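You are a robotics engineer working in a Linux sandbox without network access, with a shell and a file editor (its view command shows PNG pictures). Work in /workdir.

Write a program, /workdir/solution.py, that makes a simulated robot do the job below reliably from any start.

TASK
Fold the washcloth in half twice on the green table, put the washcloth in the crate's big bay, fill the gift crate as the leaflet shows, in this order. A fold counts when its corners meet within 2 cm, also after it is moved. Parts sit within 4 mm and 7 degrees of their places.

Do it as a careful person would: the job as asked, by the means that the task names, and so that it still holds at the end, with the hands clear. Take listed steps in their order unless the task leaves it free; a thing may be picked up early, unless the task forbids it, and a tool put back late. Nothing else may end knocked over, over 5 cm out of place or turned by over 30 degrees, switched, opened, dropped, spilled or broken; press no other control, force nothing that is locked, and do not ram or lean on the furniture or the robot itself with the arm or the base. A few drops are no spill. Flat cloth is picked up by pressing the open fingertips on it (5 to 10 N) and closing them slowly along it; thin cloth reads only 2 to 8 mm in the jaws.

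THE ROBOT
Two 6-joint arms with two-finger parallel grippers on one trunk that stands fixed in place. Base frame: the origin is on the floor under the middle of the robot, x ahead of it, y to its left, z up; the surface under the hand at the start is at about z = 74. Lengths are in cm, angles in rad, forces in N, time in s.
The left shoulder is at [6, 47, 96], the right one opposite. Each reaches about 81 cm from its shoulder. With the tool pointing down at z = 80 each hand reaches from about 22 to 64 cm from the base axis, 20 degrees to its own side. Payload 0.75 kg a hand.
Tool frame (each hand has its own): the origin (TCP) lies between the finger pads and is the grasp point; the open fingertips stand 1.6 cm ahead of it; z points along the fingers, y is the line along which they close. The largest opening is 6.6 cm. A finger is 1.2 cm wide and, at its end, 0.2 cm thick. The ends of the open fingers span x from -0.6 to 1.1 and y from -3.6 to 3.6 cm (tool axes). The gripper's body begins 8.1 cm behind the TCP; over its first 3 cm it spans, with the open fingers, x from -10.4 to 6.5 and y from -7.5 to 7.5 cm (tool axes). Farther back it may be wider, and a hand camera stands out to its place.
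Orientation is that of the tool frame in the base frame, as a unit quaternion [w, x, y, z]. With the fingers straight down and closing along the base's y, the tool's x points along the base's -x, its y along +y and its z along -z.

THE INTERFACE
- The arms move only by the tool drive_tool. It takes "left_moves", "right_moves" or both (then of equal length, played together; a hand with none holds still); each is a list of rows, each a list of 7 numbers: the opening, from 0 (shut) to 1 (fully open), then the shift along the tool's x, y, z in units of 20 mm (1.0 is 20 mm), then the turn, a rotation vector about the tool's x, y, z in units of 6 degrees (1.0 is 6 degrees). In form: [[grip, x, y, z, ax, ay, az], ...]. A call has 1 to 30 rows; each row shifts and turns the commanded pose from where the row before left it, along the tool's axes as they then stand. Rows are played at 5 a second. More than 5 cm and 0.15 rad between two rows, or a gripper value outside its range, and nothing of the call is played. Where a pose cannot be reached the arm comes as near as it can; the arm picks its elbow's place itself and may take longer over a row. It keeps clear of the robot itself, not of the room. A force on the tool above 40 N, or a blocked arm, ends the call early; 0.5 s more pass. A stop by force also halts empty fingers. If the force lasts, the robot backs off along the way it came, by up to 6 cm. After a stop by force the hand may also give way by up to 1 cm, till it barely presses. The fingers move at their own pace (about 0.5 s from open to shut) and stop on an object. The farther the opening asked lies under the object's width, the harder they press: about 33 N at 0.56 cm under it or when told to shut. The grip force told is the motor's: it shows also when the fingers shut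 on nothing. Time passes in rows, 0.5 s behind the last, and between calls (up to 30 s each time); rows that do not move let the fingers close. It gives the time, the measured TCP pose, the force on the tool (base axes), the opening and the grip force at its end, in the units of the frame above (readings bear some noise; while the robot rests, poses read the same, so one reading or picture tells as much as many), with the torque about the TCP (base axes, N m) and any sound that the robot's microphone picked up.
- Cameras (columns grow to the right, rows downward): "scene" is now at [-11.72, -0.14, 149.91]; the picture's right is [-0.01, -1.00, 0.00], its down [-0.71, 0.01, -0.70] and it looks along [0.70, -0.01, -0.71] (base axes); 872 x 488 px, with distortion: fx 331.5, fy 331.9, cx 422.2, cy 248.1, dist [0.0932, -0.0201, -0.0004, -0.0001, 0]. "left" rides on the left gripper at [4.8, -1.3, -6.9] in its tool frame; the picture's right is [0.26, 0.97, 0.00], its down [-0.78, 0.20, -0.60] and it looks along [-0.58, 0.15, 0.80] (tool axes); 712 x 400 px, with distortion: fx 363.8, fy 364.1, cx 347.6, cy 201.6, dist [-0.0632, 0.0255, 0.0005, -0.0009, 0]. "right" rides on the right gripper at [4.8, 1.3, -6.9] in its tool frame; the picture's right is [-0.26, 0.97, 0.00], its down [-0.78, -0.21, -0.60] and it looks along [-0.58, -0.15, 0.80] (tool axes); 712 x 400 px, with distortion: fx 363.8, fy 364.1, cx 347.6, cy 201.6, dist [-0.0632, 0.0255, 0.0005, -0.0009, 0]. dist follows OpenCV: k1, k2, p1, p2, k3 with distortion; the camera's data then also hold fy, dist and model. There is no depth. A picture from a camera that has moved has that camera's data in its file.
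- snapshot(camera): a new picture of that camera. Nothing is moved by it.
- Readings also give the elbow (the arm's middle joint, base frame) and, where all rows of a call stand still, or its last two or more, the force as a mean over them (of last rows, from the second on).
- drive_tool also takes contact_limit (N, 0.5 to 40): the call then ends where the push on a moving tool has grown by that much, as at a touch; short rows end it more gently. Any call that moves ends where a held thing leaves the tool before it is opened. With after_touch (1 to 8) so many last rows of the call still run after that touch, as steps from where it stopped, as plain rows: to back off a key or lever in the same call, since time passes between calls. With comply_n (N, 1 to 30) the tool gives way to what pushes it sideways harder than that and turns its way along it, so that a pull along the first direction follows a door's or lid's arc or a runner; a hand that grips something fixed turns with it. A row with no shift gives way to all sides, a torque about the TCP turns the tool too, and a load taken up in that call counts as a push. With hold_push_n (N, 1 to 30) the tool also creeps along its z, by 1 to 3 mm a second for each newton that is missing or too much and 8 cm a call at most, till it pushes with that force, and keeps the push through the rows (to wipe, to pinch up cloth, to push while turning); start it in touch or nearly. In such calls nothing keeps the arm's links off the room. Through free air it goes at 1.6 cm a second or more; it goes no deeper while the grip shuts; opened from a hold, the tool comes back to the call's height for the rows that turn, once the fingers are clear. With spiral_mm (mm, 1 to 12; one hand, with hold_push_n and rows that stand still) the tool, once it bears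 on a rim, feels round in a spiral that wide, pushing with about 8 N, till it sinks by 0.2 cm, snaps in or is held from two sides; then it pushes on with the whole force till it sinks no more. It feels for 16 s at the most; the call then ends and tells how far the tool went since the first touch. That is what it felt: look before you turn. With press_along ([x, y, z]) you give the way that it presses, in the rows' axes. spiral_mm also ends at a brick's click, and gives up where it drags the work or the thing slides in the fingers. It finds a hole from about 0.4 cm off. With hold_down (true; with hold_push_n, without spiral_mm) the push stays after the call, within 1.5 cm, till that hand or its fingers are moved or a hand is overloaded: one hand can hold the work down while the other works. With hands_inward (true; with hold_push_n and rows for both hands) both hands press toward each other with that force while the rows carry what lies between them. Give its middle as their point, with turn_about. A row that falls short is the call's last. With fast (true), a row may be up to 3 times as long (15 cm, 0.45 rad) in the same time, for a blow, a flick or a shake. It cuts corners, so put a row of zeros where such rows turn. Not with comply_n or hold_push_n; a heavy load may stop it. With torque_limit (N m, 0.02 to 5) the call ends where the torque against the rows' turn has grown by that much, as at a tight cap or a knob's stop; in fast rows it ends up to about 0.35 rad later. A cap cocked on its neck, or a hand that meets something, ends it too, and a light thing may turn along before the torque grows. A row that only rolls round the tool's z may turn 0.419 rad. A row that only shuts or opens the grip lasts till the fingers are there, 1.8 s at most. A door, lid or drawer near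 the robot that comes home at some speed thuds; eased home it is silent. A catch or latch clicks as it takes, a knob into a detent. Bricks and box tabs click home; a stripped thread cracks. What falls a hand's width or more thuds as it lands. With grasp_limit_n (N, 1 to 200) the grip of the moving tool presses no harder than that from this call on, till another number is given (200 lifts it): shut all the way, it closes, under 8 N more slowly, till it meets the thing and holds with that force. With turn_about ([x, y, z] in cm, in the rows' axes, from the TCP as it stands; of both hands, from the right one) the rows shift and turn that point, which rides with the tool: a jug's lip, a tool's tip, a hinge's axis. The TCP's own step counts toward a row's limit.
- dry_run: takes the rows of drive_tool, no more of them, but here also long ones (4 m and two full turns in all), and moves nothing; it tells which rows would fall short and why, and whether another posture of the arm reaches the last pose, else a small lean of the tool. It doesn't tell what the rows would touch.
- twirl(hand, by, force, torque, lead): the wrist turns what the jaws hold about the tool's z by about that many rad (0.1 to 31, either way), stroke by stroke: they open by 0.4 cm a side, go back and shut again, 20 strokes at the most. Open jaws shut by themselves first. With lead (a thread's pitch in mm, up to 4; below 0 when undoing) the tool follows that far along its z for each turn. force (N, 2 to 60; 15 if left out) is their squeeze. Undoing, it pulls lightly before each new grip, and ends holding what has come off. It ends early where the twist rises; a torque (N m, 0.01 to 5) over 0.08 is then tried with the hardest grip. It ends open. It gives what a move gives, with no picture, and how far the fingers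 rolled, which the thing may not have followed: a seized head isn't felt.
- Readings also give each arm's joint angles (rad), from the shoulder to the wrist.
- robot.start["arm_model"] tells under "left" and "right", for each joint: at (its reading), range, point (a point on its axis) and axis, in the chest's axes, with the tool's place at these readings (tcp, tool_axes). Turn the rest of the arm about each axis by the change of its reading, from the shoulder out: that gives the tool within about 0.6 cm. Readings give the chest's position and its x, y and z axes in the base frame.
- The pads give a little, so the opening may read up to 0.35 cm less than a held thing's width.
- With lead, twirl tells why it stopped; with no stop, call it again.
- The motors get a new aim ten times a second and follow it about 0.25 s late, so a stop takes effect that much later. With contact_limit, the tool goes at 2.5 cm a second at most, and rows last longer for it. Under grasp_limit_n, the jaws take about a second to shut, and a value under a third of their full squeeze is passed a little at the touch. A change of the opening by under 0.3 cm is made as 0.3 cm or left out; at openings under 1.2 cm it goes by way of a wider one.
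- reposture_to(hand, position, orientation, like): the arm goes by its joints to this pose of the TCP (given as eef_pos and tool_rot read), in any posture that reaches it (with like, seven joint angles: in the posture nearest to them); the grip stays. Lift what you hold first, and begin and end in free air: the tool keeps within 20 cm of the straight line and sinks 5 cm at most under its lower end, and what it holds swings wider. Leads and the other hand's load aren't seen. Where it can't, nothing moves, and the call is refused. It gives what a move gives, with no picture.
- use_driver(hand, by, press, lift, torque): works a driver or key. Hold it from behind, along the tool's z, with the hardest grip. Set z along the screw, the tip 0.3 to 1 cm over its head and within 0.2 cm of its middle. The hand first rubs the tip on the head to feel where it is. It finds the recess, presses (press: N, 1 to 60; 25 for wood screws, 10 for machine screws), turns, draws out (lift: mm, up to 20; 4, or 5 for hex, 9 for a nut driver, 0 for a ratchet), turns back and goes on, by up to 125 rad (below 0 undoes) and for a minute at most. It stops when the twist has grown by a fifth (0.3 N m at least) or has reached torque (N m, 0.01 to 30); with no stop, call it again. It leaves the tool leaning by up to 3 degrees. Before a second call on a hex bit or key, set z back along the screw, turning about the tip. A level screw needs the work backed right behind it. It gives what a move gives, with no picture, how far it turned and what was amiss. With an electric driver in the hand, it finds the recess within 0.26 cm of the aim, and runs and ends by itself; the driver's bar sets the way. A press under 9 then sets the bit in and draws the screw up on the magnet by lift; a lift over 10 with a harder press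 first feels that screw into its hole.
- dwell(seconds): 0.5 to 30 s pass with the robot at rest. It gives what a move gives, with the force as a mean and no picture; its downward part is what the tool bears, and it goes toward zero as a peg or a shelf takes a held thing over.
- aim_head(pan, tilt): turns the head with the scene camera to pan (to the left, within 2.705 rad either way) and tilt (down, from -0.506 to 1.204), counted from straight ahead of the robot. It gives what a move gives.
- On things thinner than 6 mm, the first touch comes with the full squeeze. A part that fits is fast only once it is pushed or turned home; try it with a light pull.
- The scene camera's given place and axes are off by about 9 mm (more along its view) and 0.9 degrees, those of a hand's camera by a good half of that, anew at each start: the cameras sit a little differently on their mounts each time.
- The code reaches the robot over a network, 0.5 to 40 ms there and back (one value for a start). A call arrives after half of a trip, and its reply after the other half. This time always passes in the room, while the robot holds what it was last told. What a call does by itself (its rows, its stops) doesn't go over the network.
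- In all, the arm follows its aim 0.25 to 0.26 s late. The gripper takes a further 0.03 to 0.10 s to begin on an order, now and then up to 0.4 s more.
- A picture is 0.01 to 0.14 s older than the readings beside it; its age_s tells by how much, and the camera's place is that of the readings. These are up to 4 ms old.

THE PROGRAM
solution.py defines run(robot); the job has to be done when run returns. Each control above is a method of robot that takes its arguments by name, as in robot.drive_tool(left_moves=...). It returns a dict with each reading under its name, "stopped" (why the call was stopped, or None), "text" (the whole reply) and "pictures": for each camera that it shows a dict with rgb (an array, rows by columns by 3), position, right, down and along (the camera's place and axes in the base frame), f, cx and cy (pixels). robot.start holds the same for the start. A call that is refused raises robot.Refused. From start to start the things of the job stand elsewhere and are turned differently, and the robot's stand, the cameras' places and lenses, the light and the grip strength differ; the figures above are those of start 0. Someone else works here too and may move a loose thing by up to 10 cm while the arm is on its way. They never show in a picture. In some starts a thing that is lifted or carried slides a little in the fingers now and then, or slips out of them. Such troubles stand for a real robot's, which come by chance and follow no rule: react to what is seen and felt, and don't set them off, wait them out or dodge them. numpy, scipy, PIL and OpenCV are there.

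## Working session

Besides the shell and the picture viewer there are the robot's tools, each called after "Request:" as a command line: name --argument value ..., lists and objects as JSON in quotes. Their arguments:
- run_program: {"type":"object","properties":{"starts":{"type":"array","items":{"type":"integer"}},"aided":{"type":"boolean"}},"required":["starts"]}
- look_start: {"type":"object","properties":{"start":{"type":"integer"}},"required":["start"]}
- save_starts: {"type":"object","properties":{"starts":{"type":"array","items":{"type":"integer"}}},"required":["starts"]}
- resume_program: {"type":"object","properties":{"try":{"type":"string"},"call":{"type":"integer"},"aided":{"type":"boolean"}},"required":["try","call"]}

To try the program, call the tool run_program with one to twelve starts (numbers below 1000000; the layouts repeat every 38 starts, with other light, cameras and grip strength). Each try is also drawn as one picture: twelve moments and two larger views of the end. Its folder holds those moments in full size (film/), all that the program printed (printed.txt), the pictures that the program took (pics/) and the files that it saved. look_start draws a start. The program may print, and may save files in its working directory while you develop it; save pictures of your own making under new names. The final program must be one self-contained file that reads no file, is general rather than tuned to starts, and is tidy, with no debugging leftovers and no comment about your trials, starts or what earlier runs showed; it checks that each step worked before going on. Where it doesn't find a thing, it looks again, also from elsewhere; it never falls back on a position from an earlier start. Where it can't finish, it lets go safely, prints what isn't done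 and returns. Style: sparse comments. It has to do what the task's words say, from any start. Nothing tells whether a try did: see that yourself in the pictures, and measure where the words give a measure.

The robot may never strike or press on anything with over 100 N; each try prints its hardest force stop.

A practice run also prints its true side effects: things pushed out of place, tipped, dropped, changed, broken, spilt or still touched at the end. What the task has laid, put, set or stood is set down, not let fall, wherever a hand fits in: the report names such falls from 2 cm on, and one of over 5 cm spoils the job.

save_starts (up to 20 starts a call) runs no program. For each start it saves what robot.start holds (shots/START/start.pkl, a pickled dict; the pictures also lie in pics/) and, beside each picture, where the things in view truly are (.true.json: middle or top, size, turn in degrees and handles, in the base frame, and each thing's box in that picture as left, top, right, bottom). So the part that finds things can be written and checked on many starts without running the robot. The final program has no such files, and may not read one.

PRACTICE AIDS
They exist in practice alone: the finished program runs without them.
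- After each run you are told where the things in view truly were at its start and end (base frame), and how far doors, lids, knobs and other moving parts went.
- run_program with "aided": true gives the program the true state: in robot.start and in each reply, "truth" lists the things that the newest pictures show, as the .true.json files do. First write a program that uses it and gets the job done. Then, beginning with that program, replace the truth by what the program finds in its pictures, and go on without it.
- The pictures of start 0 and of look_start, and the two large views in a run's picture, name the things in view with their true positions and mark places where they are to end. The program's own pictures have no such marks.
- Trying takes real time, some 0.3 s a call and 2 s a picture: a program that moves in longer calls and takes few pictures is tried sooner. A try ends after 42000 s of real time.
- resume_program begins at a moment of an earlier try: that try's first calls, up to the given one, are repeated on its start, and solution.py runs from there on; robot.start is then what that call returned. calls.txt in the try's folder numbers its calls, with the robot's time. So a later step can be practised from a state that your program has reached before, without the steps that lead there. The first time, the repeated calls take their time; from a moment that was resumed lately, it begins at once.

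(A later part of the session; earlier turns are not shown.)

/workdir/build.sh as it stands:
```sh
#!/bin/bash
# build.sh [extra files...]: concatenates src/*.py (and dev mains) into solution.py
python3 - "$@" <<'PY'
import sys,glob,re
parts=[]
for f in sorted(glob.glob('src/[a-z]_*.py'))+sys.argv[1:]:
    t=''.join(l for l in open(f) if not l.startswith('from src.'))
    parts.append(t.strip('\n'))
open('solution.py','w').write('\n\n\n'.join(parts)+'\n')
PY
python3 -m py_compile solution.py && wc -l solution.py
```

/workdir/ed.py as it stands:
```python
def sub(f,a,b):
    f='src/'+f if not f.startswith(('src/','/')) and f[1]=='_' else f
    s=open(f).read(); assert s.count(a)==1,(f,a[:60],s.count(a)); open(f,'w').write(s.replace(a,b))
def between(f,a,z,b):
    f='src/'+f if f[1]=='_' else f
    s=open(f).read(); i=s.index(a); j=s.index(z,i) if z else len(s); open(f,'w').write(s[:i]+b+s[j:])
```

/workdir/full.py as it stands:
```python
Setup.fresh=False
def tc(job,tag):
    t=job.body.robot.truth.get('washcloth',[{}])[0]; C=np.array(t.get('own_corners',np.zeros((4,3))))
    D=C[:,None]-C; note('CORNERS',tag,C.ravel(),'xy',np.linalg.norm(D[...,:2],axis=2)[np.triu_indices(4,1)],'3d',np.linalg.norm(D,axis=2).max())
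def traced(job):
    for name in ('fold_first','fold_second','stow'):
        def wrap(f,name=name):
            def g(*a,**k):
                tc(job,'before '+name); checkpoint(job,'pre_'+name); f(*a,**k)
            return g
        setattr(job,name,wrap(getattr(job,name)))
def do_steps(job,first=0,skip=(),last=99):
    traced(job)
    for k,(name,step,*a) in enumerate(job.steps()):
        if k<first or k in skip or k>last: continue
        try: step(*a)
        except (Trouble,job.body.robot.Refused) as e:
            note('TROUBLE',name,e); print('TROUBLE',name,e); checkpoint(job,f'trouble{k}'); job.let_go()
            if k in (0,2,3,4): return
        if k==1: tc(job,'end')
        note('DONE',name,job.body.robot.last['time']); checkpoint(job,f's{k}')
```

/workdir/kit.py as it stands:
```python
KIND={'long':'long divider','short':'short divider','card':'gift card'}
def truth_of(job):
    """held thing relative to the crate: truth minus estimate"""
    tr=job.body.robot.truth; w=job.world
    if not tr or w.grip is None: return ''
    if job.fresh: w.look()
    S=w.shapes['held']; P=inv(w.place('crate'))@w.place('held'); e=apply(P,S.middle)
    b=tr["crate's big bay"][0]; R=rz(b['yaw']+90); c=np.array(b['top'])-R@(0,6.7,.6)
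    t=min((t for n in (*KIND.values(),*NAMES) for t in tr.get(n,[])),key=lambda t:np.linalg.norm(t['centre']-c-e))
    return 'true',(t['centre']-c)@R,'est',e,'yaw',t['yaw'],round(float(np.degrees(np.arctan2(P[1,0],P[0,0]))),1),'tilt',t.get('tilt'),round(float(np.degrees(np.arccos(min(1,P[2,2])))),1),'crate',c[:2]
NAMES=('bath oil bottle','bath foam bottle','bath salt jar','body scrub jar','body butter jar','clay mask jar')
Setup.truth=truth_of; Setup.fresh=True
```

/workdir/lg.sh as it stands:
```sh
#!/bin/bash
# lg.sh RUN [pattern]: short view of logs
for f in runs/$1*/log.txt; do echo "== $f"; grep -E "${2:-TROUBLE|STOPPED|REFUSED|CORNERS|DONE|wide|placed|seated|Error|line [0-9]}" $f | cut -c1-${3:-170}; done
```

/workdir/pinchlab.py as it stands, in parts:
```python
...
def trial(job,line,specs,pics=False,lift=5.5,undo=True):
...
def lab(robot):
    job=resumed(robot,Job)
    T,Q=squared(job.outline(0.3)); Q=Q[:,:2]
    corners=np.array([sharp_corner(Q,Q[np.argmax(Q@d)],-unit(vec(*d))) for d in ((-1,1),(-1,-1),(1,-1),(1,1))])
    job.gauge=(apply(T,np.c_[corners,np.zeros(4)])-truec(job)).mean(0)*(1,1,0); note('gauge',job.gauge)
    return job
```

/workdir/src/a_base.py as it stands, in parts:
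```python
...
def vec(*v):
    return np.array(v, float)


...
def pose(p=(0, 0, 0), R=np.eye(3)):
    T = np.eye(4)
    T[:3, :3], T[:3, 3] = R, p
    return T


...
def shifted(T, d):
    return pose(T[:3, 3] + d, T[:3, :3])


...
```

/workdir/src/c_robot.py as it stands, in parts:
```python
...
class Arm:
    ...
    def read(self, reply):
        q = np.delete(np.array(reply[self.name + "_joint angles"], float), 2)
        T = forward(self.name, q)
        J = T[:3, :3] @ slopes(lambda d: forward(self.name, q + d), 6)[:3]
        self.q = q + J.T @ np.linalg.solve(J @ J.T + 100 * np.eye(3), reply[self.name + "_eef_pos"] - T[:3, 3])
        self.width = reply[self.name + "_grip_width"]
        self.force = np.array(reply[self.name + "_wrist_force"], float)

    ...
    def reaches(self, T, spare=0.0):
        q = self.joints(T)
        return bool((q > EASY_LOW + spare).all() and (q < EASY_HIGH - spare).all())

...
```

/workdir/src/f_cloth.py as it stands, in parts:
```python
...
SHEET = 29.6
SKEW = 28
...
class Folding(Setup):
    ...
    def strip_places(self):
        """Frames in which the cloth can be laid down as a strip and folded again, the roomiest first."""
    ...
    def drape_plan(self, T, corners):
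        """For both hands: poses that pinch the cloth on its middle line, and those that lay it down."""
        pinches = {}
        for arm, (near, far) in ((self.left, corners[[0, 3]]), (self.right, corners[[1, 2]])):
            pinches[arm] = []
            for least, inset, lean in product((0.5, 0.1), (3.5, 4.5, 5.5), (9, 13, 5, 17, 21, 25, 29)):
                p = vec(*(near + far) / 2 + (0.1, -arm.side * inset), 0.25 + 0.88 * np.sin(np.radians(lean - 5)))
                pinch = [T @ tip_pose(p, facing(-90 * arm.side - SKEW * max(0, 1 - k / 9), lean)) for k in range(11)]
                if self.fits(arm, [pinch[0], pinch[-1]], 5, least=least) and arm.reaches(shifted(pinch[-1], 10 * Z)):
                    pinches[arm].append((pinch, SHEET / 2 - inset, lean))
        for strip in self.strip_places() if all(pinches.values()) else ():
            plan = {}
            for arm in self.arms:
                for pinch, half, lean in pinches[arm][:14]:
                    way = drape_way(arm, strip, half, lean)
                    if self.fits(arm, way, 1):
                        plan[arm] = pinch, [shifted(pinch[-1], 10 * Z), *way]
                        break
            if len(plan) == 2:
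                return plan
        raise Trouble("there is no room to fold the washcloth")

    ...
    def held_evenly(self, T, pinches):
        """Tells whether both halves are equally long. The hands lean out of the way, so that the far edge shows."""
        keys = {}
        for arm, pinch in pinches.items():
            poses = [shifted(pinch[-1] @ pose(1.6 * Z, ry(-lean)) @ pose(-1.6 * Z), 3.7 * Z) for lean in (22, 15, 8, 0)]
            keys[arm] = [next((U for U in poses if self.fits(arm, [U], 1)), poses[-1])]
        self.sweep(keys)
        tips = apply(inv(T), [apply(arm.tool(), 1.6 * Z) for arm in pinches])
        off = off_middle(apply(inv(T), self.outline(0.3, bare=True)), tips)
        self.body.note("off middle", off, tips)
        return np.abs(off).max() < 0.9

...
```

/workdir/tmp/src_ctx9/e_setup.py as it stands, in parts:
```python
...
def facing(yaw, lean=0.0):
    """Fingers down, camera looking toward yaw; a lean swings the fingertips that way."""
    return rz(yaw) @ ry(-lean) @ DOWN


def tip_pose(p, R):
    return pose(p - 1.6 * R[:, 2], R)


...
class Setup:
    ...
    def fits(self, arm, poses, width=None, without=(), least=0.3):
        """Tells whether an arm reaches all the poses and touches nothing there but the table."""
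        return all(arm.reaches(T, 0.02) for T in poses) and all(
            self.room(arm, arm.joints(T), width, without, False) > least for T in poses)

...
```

View /workdir/tmp/m.png

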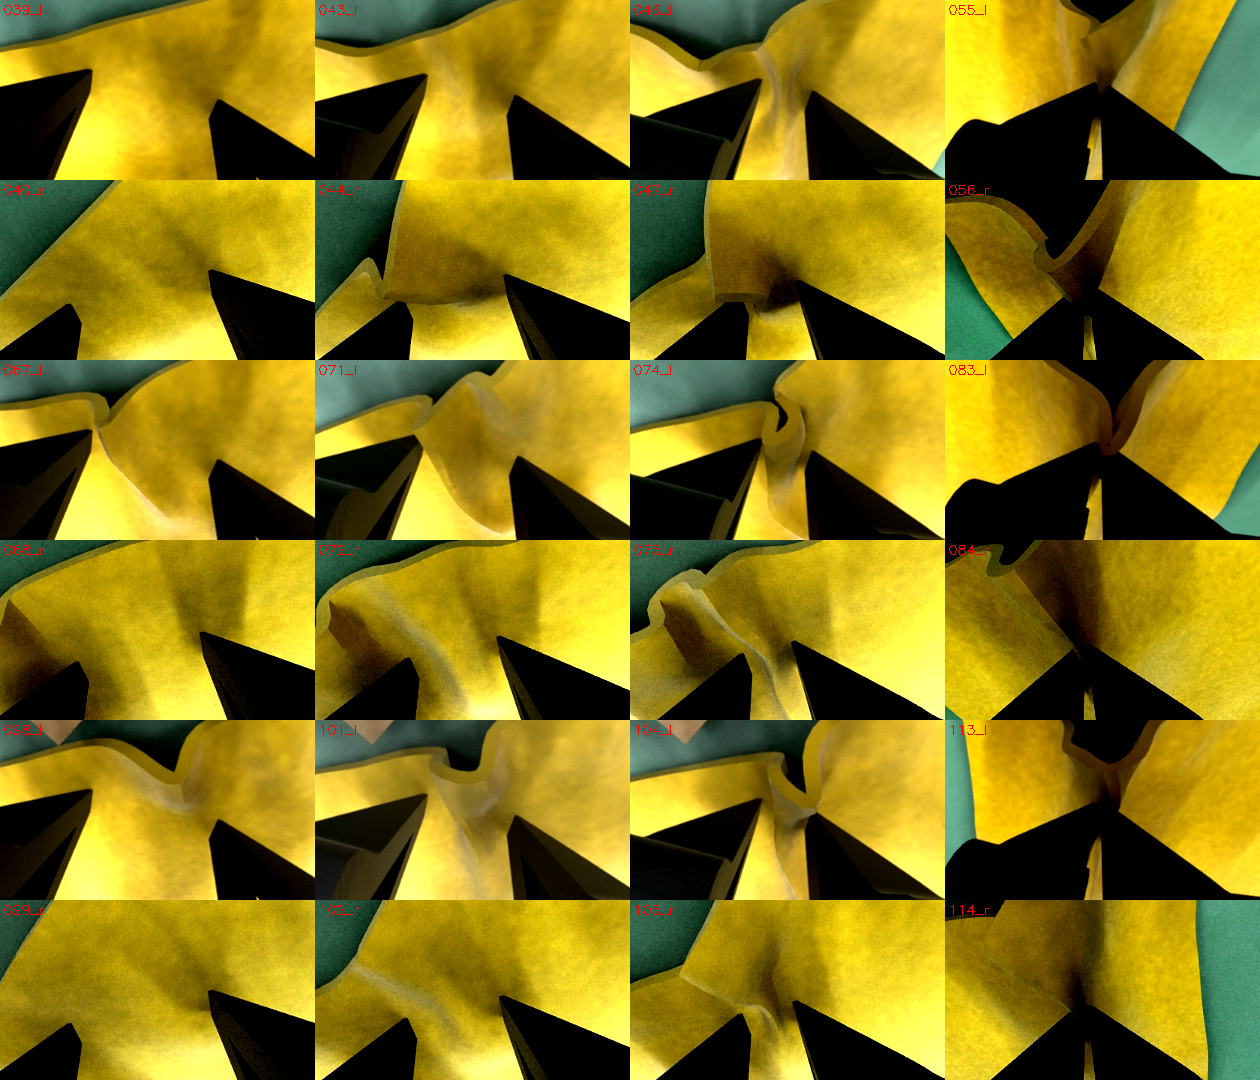

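```bash
cd /workdir
sed -i 's/poses\[arm\]=\[T@tip_pose(p,facing(-90\*arm.side-y,lean)) for y in yaws\]/poses[arm]=[T@tip_pose(p,facing(-90*arm.side-y,lean))@pose(-0.45*X) for y in yaws]/; s/0.25+0.88\*np.sin(np.radians(lean-5))/0.28/' pinchlab.py
cat > mk.sh <<'E'
#!/bin/bash
# mk.sh "left spec" "right spec"
cat > m33.py <<P
@guarded
def run(robot):
    trial(lab(robot),0,[$1,$2],False,15.6,False)
P
./build.sh spy.py tmp/res.py kit.py full.py pinchlab.py m33.py >/dev/null
E
chmod +x mk.sh; ./mk.sh "('V0',5,28,0.6,3.2,9)" "('V0',5,28,-0.6,3.2,13)"
```

```text
(no output)
```

Request:
resume_program --try "runs/053_start90" --call 22 --aided true

```text
start 90: the program ran to its end; ended at 52 s after 14 calls; force stops 0; side effects: face cloth is still touched; picture: runs/062_start90/film.png
truly, at the start (base frame, cm): washcloth middle [40.6, 7.0, 74.4], its own corners [[26.1, 22.0, 74.3], [25.3, -7.4, 74.3], [54.6, -7.9, 74.4], [55.9, 21.0, 74.3]], 100% lying open; green table top [65.5, -3.0, 74.0], turned -90.0 degrees; crate's big bay top [38.3, -23.3, 74.6], turned -90.0 degrees; long divider middle [38.8, 35.3, 76.5], turned -59.0 degrees; short divider middle [33.3, 35.7, 76.5], turned -59.0 degrees; short divider middle [29.4, 33.4, 76.5], turned -59.0 degrees; gift card middle [36.8, 25.7, 77.2], turned -59.0 degrees; bath oil bottle middle [58.4, -38.6, 78.9], turned 176.0 degrees; bath foam bottle middle [59.2, -47.2, 78.9], turned 171.0 degrees; bath salt jar middle [64.5, -13.5, 77.7], turned -125.0 degrees; body scrub jar middle [62.3, -23.5, 77.7], turned 150.0 degrees; body butter jar middle [53.4, -20.9, 77.2], turned -75.0 degrees; clay mask jar middle [71.8, -46.3, 77.2], turned -25.0 degrees; divider rack middle [35.0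, 33.0, 74.7], turned -59.0 degrees; lane divider middle [61.0, -80.5, 76.9], turned -90.0 degrees; lane divider middle [61.0, -85.5, 76.9], turned -90.0 degrees
truly, at the end (base frame, cm): washcloth middle [40.6, 6.8, 83.1], its own corners [[41.8, 19.3, 74.5], [37.7, -9.1, 77.6], [38.6, -5.1, 74.8], [43.3, 22.8, 77.9]], 10% lying open; green table top [65.5, -3.0, 74.0], turned -90.0 degrees; crate's big bay top [38.3, -23.3, 74.6], turned -90.0 degrees; long divider middle [38.8, 35.3, 76.5], turned -59.0 degrees; short divider middle [33.3, 35.7, 76.5], turned -59.0 degrees; short divider middle [29.4, 33.4, 76.5], turned -59.0 degrees; gift card middle [36.8, 25.7, 77.2], turned -59.0 degrees; bath oil bottle middle [58.4, -38.6, 78.9], turned 176.0 degrees; bath foam bottle middle [59.2, -47.2, 78.9], turned 171.0 degrees; bath salt jar middle [64.5, -13.5, 77.7], turned -125.0 degrees; body scrub jar middle [62.3, -23.5, 77.7], turned 150.0 degrees; body butter jar middle [53.4, -20.9, 77.2], turned -75.0 degrees; divider rack middle [35.0, 33.0, 74.7], turned -59.0 degrees; gift crate middle [38.0, -30.0, 76.6], turned -90.0 degrees; gift leaflet middle [82.0, -3.3, 87.3], turned -87.0 degrees
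```

```bash
cd /workdir && ./mk.sh "('V0',5,28,-0.6,3.2,9)" "('V0',5,28,0.6,3.2,13)"
```

```text
(no output)
```

Request:
resume_program --try "runs/053_start90" --call 22 --aided true

```text
start 90: the program ran to its end; ended at 51 s after 14 calls; force stops 0; side effects: face cloth is still touched; picture: runs/063_start90/film.png
truly, at the start (base frame, cm): washcloth middle [40.6, 7.0, 74.4], its own corners [[26.1, 22.0, 74.3], [25.3, -7.4, 74.3], [54.6, -7.9, 74.4], [55.9, 21.0, 74.3]], 100% lying open; green table top [65.5, -3.0, 74.0], turned -90.0 degrees; crate's big bay top [38.3, -23.3, 74.6], turned -90.0 degrees; long divider middle [38.8, 35.3, 76.5], turned -59.0 degrees; short divider middle [33.3, 35.7, 76.5], turned -59.0 degrees; short divider middle [29.4, 33.4, 76.5], turned -59.0 degrees; gift card middle [36.8, 25.7, 77.2], turned -59.0 degrees; bath oil bottle middle [58.4, -38.6, 78.9], turned 176.0 degrees; bath foam bottle middle [59.2, -47.2, 78.9], turned 171.0 degrees; bath salt jar middle [64.5, -13.5, 77.7], turned -125.0 degrees; body scrub jar middle [62.3, -23.5, 77.7], turned 150.0 degrees; body butter jar middle [53.4, -20.9, 77.2], turned -75.0 degrees; clay mask jar middle [71.8, -46.3, 77.2], turned -25.0 degrees; divider rack middle [35.0, 33.0, 74.7], turned -59.0 degrees; lane divider middle [61.0, -80.5, 76.9], turned -90.0 degrees; lane divider middle [61.0, -85.5, 76.9], turned -90.0 degrees
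truly, at the end (base frame, cm): washcloth middle [40.6, 6.6, 82.9], its own corners [[38.9, 20.7, 76.2], [40.9, -8.6, 76.0], [41.3, -7.4, 76.7], [39.6, 21.8, 76.0]], 9% lying open; green table top [65.5, -3.0, 74.0], turned -90.0 degrees; crate's big bay top [38.3, -23.3, 74.6], turned -90.0 degrees; long divider middle [38.8, 35.3, 76.5], turned -59.0 degrees; short divider middle [33.3, 35.7, 76.5], turned -59.0 degrees; short divider middle [29.4, 33.4, 76.5], turned -59.0 degrees; gift card middle [36.8, 25.7, 77.2], turned -59.0 degrees; bath oil bottle middle [58.4, -38.6, 78.9], turned 176.0 degrees; bath foam bottle middle [59.2, -47.2, 78.9], turned 171.0 degrees; bath salt jar middle [64.5, -13.5, 77.7], turned -125.0 degrees; body scrub jar middle [62.3, -23.5, 77.7], turned 150.0 degrees; body butter jar middle [53.4, -20.9, 77.2], turned -75.0 degrees; divider rack middle [35.0, 33.0, 74.7], turned -59.0 degrees; gift crate middle [38.0, -30.0, 76.6], turned -90.0 degrees; gift leaflet middle [82.0, -3.3, 87.3], turned -87.0 degrees
```

```bash
cd /workdir && ./mk.sh "('V2',5,28,0.6,3.2,9)" "('V2',5,28,-0.6,3.2,13)"
```

```text
(no output)
```

Request:
resume_program --try "runs/053_start90" --call 22 --aided true

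```text
start 90: the program ran to its end; ended at 51 s after 14 calls; force stops 0; side effects: face cloth is still touched; picture: runs/064_start90/film.png
truly, at the start (base frame, cm): washcloth middle [40.6, 7.0, 74.4], its own corners [[26.1, 22.0, 74.3], [25.3, -7.4, 74.3], [54.6, -7.9, 74.4], [55.9, 21.0, 74.3]], 100% lying open; green table top [65.5, -3.0, 74.0], turned -90.0 degrees; crate's big bay top [38.3, -23.3, 74.6], turned -90.0 degrees; long divider middle [38.8, 35.3, 76.5], turned -59.0 degrees; short divider middle [33.3, 35.7, 76.5], turned -59.0 degrees; short divider middle [29.4, 33.4, 76.5], turned -59.0 degrees; gift card middle [36.8, 25.7, 77.2], turned -59.0 degrees; bath oil bottle middle [58.4, -38.6, 78.9], turned 176.0 degrees; bath foam bottle middle [59.2, -47.2, 78.9], turned 171.0 degrees; bath salt jar middle [64.5, -13.5, 77.7], turned -125.0 degrees; body scrub jar middle [62.3, -23.5, 77.7], turned 150.0 degrees; body butter jar middle [53.4, -20.9, 77.2], turned -75.0 degrees; clay mask jar middle [71.8, -46.3, 77.2], turned -25.0 degrees; divider rack middle [35.0, 33.0, 74.7], turned -59.0 degrees; lane divider middle [61.0, -80.5, 76.9], turned -90.0 degrees; lane divider middle [61.0, -85.5, 76.9], turned -90.0 degrees
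truly, at the end (base frame, cm): washcloth middle [40.5, 6.7, 82.9], its own corners [[41.9, 19.2, 74.5], [37.4, -9.9, 78.3], [39.0, -5.6, 74.8], [42.7, 23.3, 78.1]], 11% lying open; green table top [65.5, -3.0, 74.0], turned -90.0 degrees; crate's big bay top [38.3, -23.3, 74.6], turned -90.0 degrees; long divider middle [38.8, 35.3, 76.5], turned -59.0 degrees; short divider middle [33.3, 35.7, 76.5], turned -59.0 degrees; short divider middle [29.4, 33.4, 76.5], turned -59.0 degrees; gift card middle [36.8, 25.7, 77.2], turned -59.0 degrees; bath oil bottle middle [58.4, -38.6, 78.9], turned 176.0 degrees; bath foam bottle middle [59.2, -47.2, 78.9], turned 171.0 degrees; bath salt jar middle [64.5, -13.5, 77.7], turned -125.0 degrees; body scrub jar middle [62.3, -23.5, 77.7], turned 150.0 degrees; body butter jar middle [53.4, -20.9, 77.2], turned -75.0 degrees; divider rack middle [35.0, 33.0, 74.7], turned -59.0 degrees; gift crate middle [38.0, -30.0, 76.6], turned -90.0 degrees; gift leaflet middle [82.0, -3.3, 87.3], turned -87.0 degrees
```

```bash
cd /workdir && ./mk.sh "('V2',5,28,-0.6,3.2,9)" "('V2',5,28,0.6,3.2,13)"
```

```text
(no output)
```

Request:
resume_program --try "runs/053_start90" --call 22 --aided true

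```text
start 90: the program ran to its end; ended at 51 s after 14 calls; force stops 0; side effects: face cloth is still touched; picture: runs/065_start90/film.png
truly, at the start (base frame, cm): washcloth middle [40.6, 7.0, 74.4], its own corners [[26.1, 22.0, 74.3], [25.3, -7.4, 74.3], [54.6, -7.9, 74.4], [55.9, 21.0, 74.3]], 100% lying open; green table top [65.5, -3.0, 74.0], turned -90.0 degrees; crate's big bay top [38.3, -23.3, 74.6], turned -90.0 degrees; long divider middle [38.8, 35.3, 76.5], turned -59.0 degrees; short divider middle [33.3, 35.7, 76.5], turned -59.0 degrees; short divider middle [29.4, 33.4, 76.5], turned -59.0 degrees; gift card middle [36.8, 25.7, 77.2], turned -59.0 degrees; bath oil bottle middle [58.4, -38.6, 78.9], turned 176.0 degrees; bath foam bottle middle [59.2, -47.2, 78.9], turned 171.0 degrees; bath salt jar middle [64.5, -13.5, 77.7], turned -125.0 degrees; body scrub jar middle [62.3, -23.5, 77.7], turned 150.0 degrees; body butter jar middle [53.4, -20.9, 77.2], turned -75.0 degrees; clay mask jar middle [71.8, -46.3, 77.2], turned -25.0 degrees; divider rack middle [35.0, 33.0, 74.7], turned -59.0 degrees; lane divider middle [61.0, -80.5, 76.9], turned -90.0 degrees; lane divider middle [61.0, -85.5, 76.9], turned -90.0 degrees
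truly, at the end (base frame, cm): washcloth middle [40.5, 6.6, 82.9], its own corners [[39.4, 20.9, 76.1], [40.8, -8.6, 76.3], [41.6, -7.5, 76.4], [42.4, 21.9, 76.4]], 9% lying open; green table top [65.5, -3.0, 74.0], turned -90.0 degrees; crate's big bay top [38.3, -23.3, 74.6], turned -90.0 degrees; long divider middle [38.8, 35.3, 76.5], turned -59.0 degrees; short divider middle [33.3, 35.7, 76.5], turned -59.0 degrees; short divider middle [29.4, 33.4, 76.5], turned -59.0 degrees; gift card middle [36.8, 25.7, 77.2], turned -59.0 degrees; bath oil bottle middle [58.4, -38.6, 78.9], turned 176.0 degrees; bath foam bottle middle [59.2, -47.2, 78.9], turned 171.0 degrees; bath salt jar middle [64.5, -13.5, 77.7], turned -125.0 degrees; body scrub jar middle [62.3, -23.5, 77.7], turned 150.0 degrees; body butter jar middle [53.4, -20.9, 77.2], turned -75.0 degrees; divider rack middle [35.0, 33.0, 74.7], turned -59.0 degrees; gift crate middle [38.0, -30.0, 76.6], turned -90.0 degrees; gift leaflet middle [82.0, -3.3, 87.3], turned -87.0 degrees
```

```bash
cd /workdir; cat runs/06[2-5]*/log.txt | grep -v gauge | cut -c11-170
```

```text
0 left (V0 5 28 0.60 3.20 9) at 0.60 w 0.40 0.36 h 15.86 loss 15.21 13.10 E 1.05 shear 3.73 hang [1.5  3.54 3.4 ] False
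0 right (V0 5 28 -0.60 3.20 13) at -0.06 w 0.40 0.40 h 15.62 loss 12.99 15.52 E -1.27 shear 3.63 hang [ 0.79  3.92 -2.8 ] False
0 left (V0 5 28 -0.60 3.20 9) at -0.56 w 0.40 0.40 h 15.75 loss 13.33 15.61 E -1.14 shear 1.41 hang [ 0.87  1.22 -0.2 ] False
0 right (V0 5 28 0.60 3.20 13) at 1.05 w 0.40 0.40 h 15.59 loss 14.97 13.97 E 0.50 shear 0.91 hang [0.37 1.21 0.7 ] False
0 left (V2 5 28 0.60 3.20 9) at 0.61 w 0.36 0.36 h 15.76 loss 15.35 13.88 E 0.74 shear 4.31 hang [0.59 4.12 3.6 ] False
0 right (V2 5 28 -0.60 3.20 13) at -0.26 w 0.36 0.36 h 15.59 loss 12.81 15.41 E -1.30 shear 4.03 hang [ 1.08  4.33 -3.4 ] False
0 left (V2 5 28 -0.60 3.20 9) at -0.56 w 0.40 0.36 h 15.83 loss 14.03 12.72 E 0.65 shear 1.27 hang [3.07 1.08 0.3 ] False
0 right (V2 5 28 0.60 3.20 13) at 1.05 w 0.36 0.36 h 15.67 loss 14.97 13.47 E 0.75 shear 0.83 hang [0.87 1.12 0.  ] False
```

```bash
cd /workdir
./mk.sh "('V0',5,28,-1.15,3.2,9)" "('V0',5,28,0.6,2.6,9)"
```

```text
(no output)
```

Request:
resume_program --try "runs/053_start90" --call 22 --aided true

```text
start 90: the program ran to its end; ended at 52 s after 14 calls; force stops 0; side effects: face cloth is still touched; picture: runs/066_start90/film.png
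truly, at the start (base frame, cm): washcloth middle [40.6, 7.0, 74.4], its own corners [[26.1, 22.0, 74.3], [25.3, -7.4, 74.3], [54.6, -7.9, 74.4], [55.9, 21.0, 74.3]], 100% lying open; green table top [65.5, -3.0, 74.0], turned -90.0 degrees; crate's big bay top [38.3, -23.3, 74.6], turned -90.0 degrees; long divider middle [38.8, 35.3, 76.5], turned -59.0 degrees; short divider middle [33.3, 35.7, 76.5], turned -59.0 degrees; short divider middle [29.4, 33.4, 76.5], turned -59.0 degrees; gift card middle [36.8, 25.7, 77.2], turned -59.0 degrees; bath oil bottle middle [58.4, -38.6, 78.9], turned 176.0 degrees; bath foam bottle middle [59.2, -47.2, 78.9], turned 171.0 degrees; bath salt jar middle [64.5, -13.5, 77.7], turned -125.0 degrees; body scrub jar middle [62.3, -23.5, 77.7], turned 150.0 degrees; body butter jar middle [53.4, -20.9, 77.2], turned -75.0 degrees; clay mask jar middle [71.8, -46.3, 77.2], turned -25.0 degrees; divider rack middle [35.0, 33.0, 74.7], turned -59.0 degrees; lane divider middle [61.0, -80.5, 76.9], turned -90.0 degrees; lane divider middle [61.0, -85.5, 76.9], turned -90.0 degrees
truly, at the end (base frame, cm): washcloth middle [40.0, 6.4, 83.0], its own corners [[38.9, 21.2, 77.9], [39.9, -7.9, 75.9], [40.7, -8.6, 77.8], [40.5, 20.6, 74.4]], 9% lying open; green table top [65.5, -3.0, 74.0], turned -90.0 degrees; crate's big bay top [38.3, -23.3, 74.6], turned -90.0 degrees; long divider middle [38.8, 35.3, 76.5], turned -59.0 degrees; short divider middle [33.3, 35.7, 76.5], turned -59.0 degrees; short divider middle [29.4, 33.4, 76.5], turned -59.0 degrees; gift card middle [36.8, 25.7, 77.2], turned -59.0 degrees; bath oil bottle middle [58.4, -38.6, 78.9], turned 176.0 degrees; bath foam bottle middle [59.2, -47.2, 78.9],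 turned 171.0 degrees; bath salt jar middle [64.5, -13.5, 77.7], turned -125.0 degrees; body scrub jar middle [62.3, -23.5, 77.7], turned 150.0 degrees; body butter jar middle [53.4, -20.9, 77.2], turned -75.0 degrees; clay mask jar middle [71.8, -46.3, 77.2], turned -25.0 degrees; divider rack middle [35.0, 33.0, 74.7], turned -59.0 degrees; gift crate middle [38.0, -30.0, 76.6], turned -90.0 degrees; gift leaflet middle [82.0, -3.3, 87.3], turned -87.0 degrees
```

```bash
cd /workdir && ./mk.sh "('V0',5,28,-0.6,3.8,9)" "('V0',5,28,0.0,3.8,13)"
```

```text
(no output)
```

Request:
resume_program --try "runs/053_start90" --call 22 --aided true

```text
start 90: the program ran to its end; ended at 52 s after 14 calls; force stops 0; side effects: face cloth is still touched; picture: runs/067_start90/film.png
truly, at the start (base frame, cm): washcloth middle [40.6, 7.0, 74.4], its own corners [[26.1, 22.0, 74.3], [25.3, -7.4, 74.3], [54.6, -7.9, 74.4], [55.9, 21.0, 74.3]], 100% lying open; green table top [65.5, -3.0, 74.0], turned -90.0 degrees; crate's big bay top [38.3, -23.3, 74.6], turned -90.0 degrees; long divider middle [38.8, 35.3, 76.5], turned -59.0 degrees; short divider middle [33.3, 35.7, 76.5], turned -59.0 degrees; short divider middle [29.4, 33.4, 76.5], turned -59.0 degrees; gift card middle [36.8, 25.7, 77.2], turned -59.0 degrees; bath oil bottle middle [58.4, -38.6, 78.9], turned 176.0 degrees; bath foam bottle middle [59.2, -47.2, 78.9], turned 171.0 degrees; bath salt jar middle [64.5, -13.5, 77.7], turned -125.0 degrees; body scrub jar middle [62.3, -23.5, 77.7], turned 150.0 degrees; body butter jar middle [53.4, -20.9, 77.2], turned -75.0 degrees; clay mask jar middle [71.8, -46.3, 77.2], turned -25.0 degrees; divider rack middle [35.0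, 33.0, 74.7], turned -59.0 degrees; lane divider middle [61.0, -80.5, 76.9], turned -90.0 degrees; lane divider middle [61.0, -85.5, 76.9], turned -90.0 degrees
truly, at the end (base frame, cm): washcloth middle [40.2, 6.9, 83.0], its own corners [[39.3, 20.8, 76.3], [40.8, -8.0, 76.0], [41.3, -6.7, 76.3], [39.7, 21.9, 76.2]], 11% lying open; green table top [65.5, -3.0, 74.0], turned -90.0 degrees; crate's big bay top [38.3, -23.3, 74.6], turned -90.0 degrees; long divider middle [38.8, 35.3, 76.5], turned -59.0 degrees; short divider middle [33.3, 35.7, 76.5], turned -59.0 degrees; short divider middle [29.4, 33.4, 76.5], turned -59.0 degrees; gift card middle [36.8, 25.7, 77.2], turned -59.0 degrees; bath oil bottle middle [58.4, -38.6, 78.9], turned 176.0 degrees; bath foam bottle middle [59.2, -47.2, 78.9], turned 171.0 degrees; bath salt jar middle [64.5, -13.5, 77.7], turned -125.0 degrees; body scrub jar middle [62.3, -23.5, 77.7], turned 150.0 degrees; body butter jar middle [53.4, -20.9, 77.2], turned -75.0 degrees; clay mask jar middle [71.8, -46.3, 77.2], turned -25.0 degrees; divider rack middle [35.0, 33.0, 74.7], turned -59.0 degrees; gift crate middle [38.0, -30.0, 76.6], turned -90.0 degrees; gift leaflet middle [82.0, -3.3, 87.3], turned -87.0 degrees
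```

```bash
cd /workdir && ./mk.sh "('V0',5,28,0.0,2.6,9)" "('V0',5,28,1.15,3.8,13)"
```

```text
(no output)
```

Request:
resume_program --try "runs/053_start90" --call 22 --aided true

```text
start 90: the program ran to its end; ended at 56 s after 14 calls; force stops 0; side effects: face cloth is still touched; picture: runs/068_start90/film.png
truly, at the start (base frame, cm): washcloth middle [40.6, 7.0, 74.4], its own corners [[26.1, 22.0, 74.3], [25.3, -7.4, 74.3], [54.6, -7.9, 74.4], [55.9, 21.0, 74.3]], 100% lying open; green table top [65.5, -3.0, 74.0], turned -90.0 degrees; crate's big bay top [38.3, -23.3, 74.6], turned -90.0 degrees; long divider middle [38.8, 35.3, 76.5], turned -59.0 degrees; short divider middle [33.3, 35.7, 76.5], turned -59.0 degrees; short divider middle [29.4, 33.4, 76.5], turned -59.0 degrees; gift card middle [36.8, 25.7, 77.2], turned -59.0 degrees; bath oil bottle middle [58.4, -38.6, 78.9], turned 176.0 degrees; bath foam bottle middle [59.2, -47.2, 78.9], turned 171.0 degrees; bath salt jar middle [64.5, -13.5, 77.7], turned -125.0 degrees; body scrub jar middle [62.3, -23.5, 77.7], turned 150.0 degrees; body butter jar middle [53.4, -20.9, 77.2], turned -75.0 degrees; clay mask jar middle [71.8, -46.3, 77.2], turned -25.0 degrees; divider rack middle [35.0, 33.0, 74.7], turned -59.0 degrees; lane divider middle [61.0, -80.5, 76.9], turned -90.0 degrees; lane divider middle [61.0, -85.5, 76.9], turned -90.0 degrees
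truly, at the end (base frame, cm): washcloth middle [41.5, 7.1, 82.9], its own corners [[40.0, 22.0, 76.8], [42.4, -7.1, 74.4], [42.7, -7.3, 78.0], [41.5, 21.4, 76.2]], 11% lying open; green table top [65.5, -3.0, 74.0], turned -90.0 degrees; crate's big bay top [38.3, -23.3, 74.6], turned -90.0 degrees; long divider middle [38.8, 35.3, 76.5], turned -59.0 degrees; short divider middle [33.3, 35.7, 76.5], turned -59.0 degrees; short divider middle [29.5, 33.4, 76.5], turned -59.0 degrees; gift card middle [37.1, 25.8, 77.2], turned -59.0 degrees; bath oil bottle middle [58.4, -38.6, 78.9], turned 176.0 degrees; bath foam bottle middle [59.2, -47.2, 78.9], turned 171.0 degrees; bath salt jar middle [64.5, -13.5, 77.7], turned -125.0 degrees; body scrub jar middle [62.3, -23.5, 77.7], turned 150.0 degrees; body butter jar middle [53.4, -20.9, 77.2], turned -75.0 degrees; clay mask jar middle [71.8, -46.3, 77.2], turned -25.0 degrees; divider rack middle [35.0, 33.0, 74.7], turned -59.0 degrees; gift crate middle [38.0, -30.0, 76.6], turned -90.0 degrees; gift leaflet middle [82.0, -3.3, 87.3], turned -87.0 degrees
```

```bash
cd /workdir; cat runs/06[6-8]*/log.txt | grep -v gauge | cut -c11-170
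```

```text
0 left (V0 5 28 -1.15 3.20 9) at -1.28 w 0.43 0.40 h 15.78 loss 14.02 14.38 E -0.18 shear -0.37 hang [ 1.42 -0.56 -3.5 ] False
0 right (V0 5 28 0.60 2.60 9) at 1.15 w 0.43 0.40 h 15.69 loss 14.00 14.49 E -0.24 shear -0.98 hang [ 0.82 -0.68  1.8 ] False
0 left (V0 5 28 -0.60 3.80 9) at -0.52 w 0.40 0.40 h 15.91 loss 13.93 15.52 E -0.80 shear 1.30 hang [ 0.37  1.11 -0.1 ] False
0 right (V0 5 28 0.00 3.80 13) at 0.45 w 0.40 0.40 h 15.64 loss 15.56 13.08 E 1.24 shear 1.12 hang [0.66 1.42 0.3 ] False
0 left (V0 5 28 0.00 2.60 9) at 0.05 w 0.40 0.40 h 15.91 loss 13.97 14.23 E -0.13 shear -0.37 hang [ 1.62 -0.56 -0.6 ] False
0 right (V0 5 28 1.15 3.80 13) at 1.68 w 0.47 0.47 h 15.66 loss 15.99 13.11 E 1.44 shear -0.49 hang [ 0.21 -0.19  3.6 ] False
```

```bash
cd /workdir
python3 - <<'E'
from ed import *
f='src/f_cloth.py'
between(f,'''            for least, inset, lean in product((0.5, 0.1), (3.5, 4.5, 5.5)''','''        for strip in self.strip_places()''','''            for least, inset, lean in product((0.5, 0.1), (3.6, 4.1, 5.45), (9, 13, 5, 17, 21, 25, 29)):
                p = vec(*(near + far) / 2 - arm.side * vec(0.25, inset), 0.25 + 0.45 * np.sin(np.radians(lean - 5)))
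                pinch = [T @ tip_pose(p, facing(-90 * arm.side - SKEW * max(0, 1 - k / 9), lean)) @ pose(-0.45 * X)
                         for k in range(11)]
                if self.fits(arm, [pinch[0], pinch[-1]], 5, least=least) and arm.reaches(shifted(pinch[-1], 10 * Z)):
                    pinches[arm].append((pinch, SHEET / 2 - inset - 0.5, lean))
''')
sub(f,"np.abs(off).max() < 0.9","np.abs(off).max() < 1.15")
E
cat > t48.py <<'E'
import glob,re,numpy as np,sys
np.set_printoptions(precision=1,suppress=True,linewidth=200)
for f in sorted(glob.glob('runs/*/log.txt')):
    if f[5:8]<(sys.argv[1] if len(sys.argv)>1 else '0'): continue
    t=open(f).read(); g=lambda k:[np.array(m.split(),float).reshape(4,3) for m in re.findall(r'CORNERS '+k+r' \[([^\]]*)\]',t)]
    if not g('before fold_first') or not g('before fold_second'): continue
    C0=g('before fold_first')[0][:,:2]; d=C0-C0.mean(0); o=[np.argmax(d@k) for k in ((-1,1),(-1,1*1),(1,-1),(1,1))]
    o=[np.argmax(d@k) for k in ((-1,1),(1,1),(1,-1),(-1,-1))]
    C=g('before fold_second')[-1][o,:2]; y=(C[0]+C[1]-C[2]-C[3]); y/=np.linalg.norm(y); R=np.array([(y[1],-y[0]),y])
    mx=lambda C:round(float(np.linalg.norm(C[:,None,:2]-C[:,:2],axis=2).max()),2)
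    s=f[5:18]+' strip '+str(R@(C[1]-C[0]))+str(R@(C[2]-C[3]))
    for k in ('before stow','end'):
        if g(k): C=g(k)[-1][o]; s+=f' |{k[-4:]} '+' '.join(str((R if k!='end' else np.eye(2))@(c-C[0])[:2]) for c in C[1:])+f' {mx(C)}'
    print(s,' off',re.findall(r'off middle \[([^\]]*)\]',t))
E
python3 t48.py; cat t21.py | head -30
```

```text
037_start1/lo strip [0.5 1.3][0.9 1.2] |stow [0.5 1.2] [0.2 0.6] [-0.7 -0.1] 1.77 |end [ 0.4 -1.4] [-0.1 -1.5] [-1.7 -2.3] 2.86  off []
042_start26/l strip [0.7 1.1][0.8 1.3] |stow [0.8 1.1] [0.4 1.1] [-0.7  0.4] 1.66 |end [0.9 2.3] [0.8 3.6] [-0.1  3.6] 3.69  off []
043_start9/lo strip [0.6 1.1][0.7 1.1] |stow [0.7 1.1] [0.2 0.6] [-0.4 -0.5] 1.94 |end [0.4 0.8] [0.1 0.8] [-0.2  0.9] 0.92  off []
050_start54/l strip [6.7 1.1][2.9 0.9] |stow [6.6 1.1] [6.3 0.2] [ 4.2 -2.7] 6.73 |end [5.3 0.3] [ 5.2 -0.6] [ 4.5 -3.2] 5.52  off []
050_start55/l strip [0.9 1. ][1.1 1. ] |stow [1. 1.] [0.7 1.2] [-0.1 -0. ] 1.49 |end [0.4 0. ] [0.1 0. ] [ 0.2 -0.9] 0.92  off []
053_start90/l strip [0.6 2.3][4.1 2.5] |end [0.4 2.4] [  5.1 -26.8] [  1.3 -29.7] 32.11  off []
053_start92/l strip [0.7 1. ][0.6 1.2] |stow [0.7 1.1] [0.2 0.4] [-0.4 -0.6] 2.02 |end [0.3 0.9] [0.4 0.6] [ 0.8 -0.6] 1.58  off []
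060_start90/l strip [-1.8  2.7][0.9 2.7] |stow [-1.7  2.7] [-0.6  0.5] [-1.5  1. ] 3.2 |end [-1.6  0.2] [ 0.2 -0.6] [ 0.  -0.2] 1.97  off ['0.1  1.57', '-1.13  1.44', '-0.79  0.52']
from off import *
import time
for s in map(int,sys.argv[1:]) if sys.argv[1:] else range(38):
    job,t=from_truth(s,Folding); w=job.world; w.front=w.x[6]-14.8
    C=np.array(t['washcloth'][0]['own_corners']); T,Q=squared(C)
    Q=Q[:,:2]; corners=np.array([Q[np.argmax(Q@d)] for d in ((-1,1),(-1,-1),(1,-1),(1,1))])
    t0=time.time()
    try: plan=job.drape_plan(T,corners)
    except Trouble as e: print(s,e); continue
    L,R=job.arms; a,b=(apply(plan[k][1][-1],1.6*Z) for k in (L,R)); yaw=np.degrees(np.arctan2(*(b-a)[:2]*(1,-1)))
    half=[np.linalg.norm(apply(plan[k][0][0],1.6*Z)[:2]-C.mean(0)[:2]) for k in (L,R)]
    S=pose(vec(*(b+unit(a-b)*half[1])[:2],74),rz(yaw)); p2=job.second_plan(S,6.8,-15.4,0)
    print(s,S[:2,3].round(1),round(yaw),'inset',(14.8-np.array(half)).round(1),'lean',[round(np.degrees(np.arccos(-plan[k][0][0][2,2]))) for k in (L,R)],'cloth %.1f'%w.clearance(apply(S,STRIP),floor=False),'f2',p2 and ('%.1f'%job.room(R,R.joints(p2[0][0]),5.4,floor=False),p2[1],round(float(S[1,3]-p2[2][1,3]),1)),'%.0fs'%(time.time()-t0),end=' | ' if s%2==0 else '\n')
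```

```bash
cd /workdir && for r in 037 042 043 050_start55 053_start92 060; do ./lg.sh $r "crease|drawn" 130; done; time python3 t21.py
```

```text
== runs/037_start1/log.txt
050 drawn [ 0.11  2.5   0.    0.    0.   -0.05] 1.18 -15.68 0.00 15.09
052 crease -0.24 0.00 0.18 0.85
054 crease 0.60 0.00 0.96 0.74
079 drawn 0.21
106 drawn 0.21
134 drawn 0.21
324 drawn 0.10
== runs/042_start26/log.txt
051 drawn [-0.15 -0.12  0.    0.    0.   -0.02] 1.19 -15.37 0.02 15.28
053 crease 0.49 0.02 0.19 -0.57
082 drawn 0.16 (true [ 1.9 68.5  7.3] est [ 1.97 68.59  7.27] yaw -86.00 -86.10 tilt 1 0.50 crate [ 38.3 -40. ])
109 drawn 0.16 (true [-3.  71.4  7.3] est [-2.91 71.45  7.27] yaw -86.00 -86.30 tilt 0 0.40 crate [ 38.3 -40. ])
162 drawn 0.16 (true [-7.4 71.3  7.3] est [-7.29 71.24  7.23] yaw -86.00 -86.00 tilt 0 0.20 crate [ 38.3 -40.1])
314 drawn 0.08 (true [-4.3 61.1  7.8] est [-4.26 61.03  7.84] yaw -86.00 -86.40 tilt 0 0.50 crate [ 38.3 -40.1])
== runs/043_start9/log.txt
053 drawn [ 0.17  2.54  0.    0.    0.   -0.03] 1.20 -15.37 -0.01 15.25
055 crease -0.20 -0.01 0.01 0.42
084 drawn 0.20 (true [-1.5 66.   7.2] est [-1.49 66.13  7.2 ] yaw -105.00 -105.00 tilt 0 0.40 crate [ 38.3 -30. ])
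107 drawn 0.20 (true [-5.  70.2  7.4] est [-4.92 70.27  7.4 ] yaw -105.00 -105.30 tilt 1 0.50 crate [ 38.3 -30. ])
136 drawn 0.20 (true [-9.7 71.4  7.4] est [-9.53 71.54  7.39] yaw -105.00 -104.90 tilt 1 0.70 crate [ 38.3 -30. ])
291 drawn 0.09 (true [-9.9 60.7  8. ] est [-9.84 60.77  8.01] yaw -105.00 -105.10 tilt 1 0.20 crate [ 38.3 -30. ])
== runs/050_start55/log.txt
052 drawn [-0.24  2.34  0.    0.    0.   -0.03] 1.28 -15.29 0.07 15.09
054 crease 0.37 0.07 0.16 -0.27
085 drawn 0.18 (true [ 8.1 67.1  7.4] est [ 8.14 67.2   7.43] yaw -115.00 -115.10 tilt 1 0.70 crate [ 38.3 -30. ])
115 drawn 0.18 (true [ 5.2 71.8  7.1] est [ 5.18 71.7   7.25] yaw -115.00 -115.10 tilt 2 0.70 crate [ 38.3 -30. ])
143 drawn 0.18 (true [ 1.3 73.8  7.5] est [ 1.3  73.84  7.4 ] yaw -115.00 -114.80 tilt 0 0.30 crate [ 38.3 -30. ])
343 drawn 0.09 (true [-1.1 63.6  8.1] est [-1.1  63.47  8.07] yaw -114.00 -114.70 tilt 1 0.40 crate [ 38.3 -30.1])
== runs/053_start92/log.txt
050 drawn [ 0.07  2.27  0.    0.    0.   -0.04] 1.16 -15.36 0.01 15.31
052 crease -0.09 0.01 0.08 0.37
082 drawn 0.19 (true [ 1.3 70.8  7.3] est [ 1.39 70.56  7.3 ] yaw -50.00 -50.80 tilt 1 0.80 crate [ 43.3 -35.1])
109 drawn 0.19 (true [-4.3 70.5  7.2] est [-4.16 70.38  7.33] yaw -50.00 -50.20 tilt 2 0.50 crate [ 43.4 -35.1])
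137 drawn 0.24 (true [-8.  67.5  7.2] est [-7.81 67.5   7.25] yaw -50.00 -50.60 tilt 1 0.80 crate [ 43.4 -35.1])
315 drawn 0.08 (true [ 0.5 60.9  7.9] est [ 0.71 60.84  7.92] yaw -50.00 -50.40 tilt 1 0.30 crate [ 43.4 -35.1])
== runs/060_start90/log.txt
110 drawn [-0.03  2.81  0.    0.    0.   -0.02] 0.92 -16.00 0.01 15.90
112 crease 0.07 0.01 0.00 -0.13
0 [33.5  5.3] 5 inset [4.2 4.2] lean [9, 13] cloth 0.1 f2 ('-0.1', 5, 10.5) 3s | 1 [32.   6.1] 0 inset [4.2 4.2] lean [9, 9] cloth 0.6 f2 ('0.2', 15, 7.5) 2s
2 [32.  -3.1] 0 inset [4.2 4.2] lean [9, 9] cloth 3.0 f2 ('1.0', 5, 0.0) 3s | 3 [32.  -3.1] 0 inset [4.2 4.2] lean [9, 9] cloth 3.0 f2 ('1.0', 5, 0.0) 3s
4 [35.  -3.9] 5 inset [4.2 4.2] lean [9, 5] cloth 0.9 f2 ('0.6', 5, 1.5) 1s | 5 [35.   1.5] 5 inset [4.2 4.2] lean [9, 9] cloth 1.0 f2 ('1.0', 5, 7.5) 1s
6 [32.  -3.1] 0 inset [4.2 4.2] lean [9, 9] cloth 3.0 f2 ('1.0', 5, 0.0) 3s | 7 [32.   6.9] 0 inset [4.2 4.2] lean [9, 9] cloth 3.0 f2 ('1.0', 5, 10.5) 3s
8 [32.   6.9] 0 inset [4.2 4.2] lean [9, 9] cloth 3.0 f2 ('1.0', 5, 10.5) 3s | 9 [32.   6.9] 0 inset [4.2 4.2] lean [9, 17] cloth 3.0 f2 ('1.0', 5, 10.5) 2s
10 [32.   5.7] 0 inset [4.2 4.2] lean [9, 9] cloth -0.0 f2 ('-0.1', 5, 9.0) 2s | 11 [38.   8.9] -15 inset [4.2 4.2] lean [25, 9] cloth 2.2 f2 ('1.7', 15, 11.6) 4s
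12 [32.   6.9] 0 inset [4.2 4.2] lean [9, 9] cloth 2.1 f2 ('1.0', 5, 10.5) 3s | 13 [33.5  6.5] -5 inset [4.2 4.2] lean [5, 21] cloth -0.1 f2 ('0.2', 25, 7.5) 2s
14 [33.5  5.3] 5 inset [4.7 4.2] lean [9, 13] cloth 0.4 f2 ('-0.1', 5, 10.5) 6s | 15 [35.   6.5] 0 inset [4.2 4.2] lean [9, 13] cloth 0.5 f2 ('0.6', 5, 12.0) 6s
16 [32.   1.9] 0 inset [4.2 4.2] lean [9, 9] cloth 3.0 f2 ('1.0', 5, 4.5) 1s | 17 [32.   6.9] 0 inset [4.2 4.2] lean [9, 9] cloth 3.0 f2 ('1.0', 5, 10.5) 4s
18 [32.   1.9] 0 inset [4.2 4.2] lean [9, 9] cloth 3.0 f2 ('1.0', 5, 4.5) 3s | 19 [32.   6.9] 0 inset [4.2 4.2] lean [9, 9] cloth 0.7 f2 ('1.0', 5, 10.5) 2s
20 [32.   5.8] 0 inset [4.1 4.1] lean [9, 9] cloth -0.3 f2 ('-0.1', 5, 9.0) 2s | 21 [32.   6.9] 0 inset [4.2 4.2] lean [9, 17] cloth 0.9 f2 ('1.0', 5, 10.5) 1s
22 [32.  -3.1] 0 inset [4.2 4.2] lean [9, 9] cloth 3.0 f2 ('1.0', 5, 0.0) 3s | 23 [32.   6.9] 0 inset [4.2 4.2] lean [9, 9] cloth 2.8 f2 ('1.0', 5, 10.5) 3s
24 [32.   6.9] 0 inset [4.2 4.2] lean [9, 9] cloth 2.2 f2 ('1.0', 5, 10.5) 2s | 25 [32.  -3.1] 0 inset [4.2 4.2] lean [9, 9] cloth 3.0 f2 ('1.0', 5, 0.0) 3s
26 [32.  -3.1] 0 inset [4.2 4.2] lean [9, 9] cloth 3.0 f2 ('1.0', 5, 0.0) 3s | 27 [32.   5.7] 0 inset [4.2 4.2] lean [9, 9] cloth -0.1 f2 ('-0.1', 5, 9.0) 4s
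28 [32.   6.9] 0 inset [4.2 4.2] lean [9, 9] cloth 3.0 f2 ('1.0', 5, 10.5) 3s | 29 [32.   6.9] 0 inset [4.2 4.2] lean [9, 13] cloth 1.4 f2 ('1.0', 5, 10.5) 2s
30 [32.   6.1] 0 inset [4.2 4.2] lean [9, 9] cloth 0.1 f2 ('0.2', 15, 7.5) 7s | 31 [32.   6.9] 0 inset [4.2 4.2] lean [9, 9] cloth 0.9 f2 ('1.0', 5, 10.5) 2s
32 [32.   6.5] 0 inset [4.2 4.2] lean [9, 9] cloth 0.7 f2 ('0.6', 5, 9.0) 2s | 33 [35.   0.2] 5 inset [4.3 4.3] lean [9, 9] cloth 0.2 f2 ('-0.1', 5, 6.0) 1s
34 [32.   6.5] 0 inset [4.2 4.2] lean [9, 9] cloth 0.7 f2 ('0.6', 5, 9.0) 2s | 35 [32.   1.9] 0 inset [4.2 4.2] lean [9, 9] cloth 3.0 f2 ('1.0', 5, 4.5) 3s
36 [32.   6.9] 0 inset [4.2 4.2] lean [9, 9] cloth 2.8 f2 ('1.0', 5, 10.5) 3s | 37 [32.   6.9] 0 inset [4.2 4.2] lean [9, 9] cloth 3.0 f2 ('1.0', 5, 10.5) 3s
real	1m46.299s
user	1m45.976s
sys	0m0.120s
```

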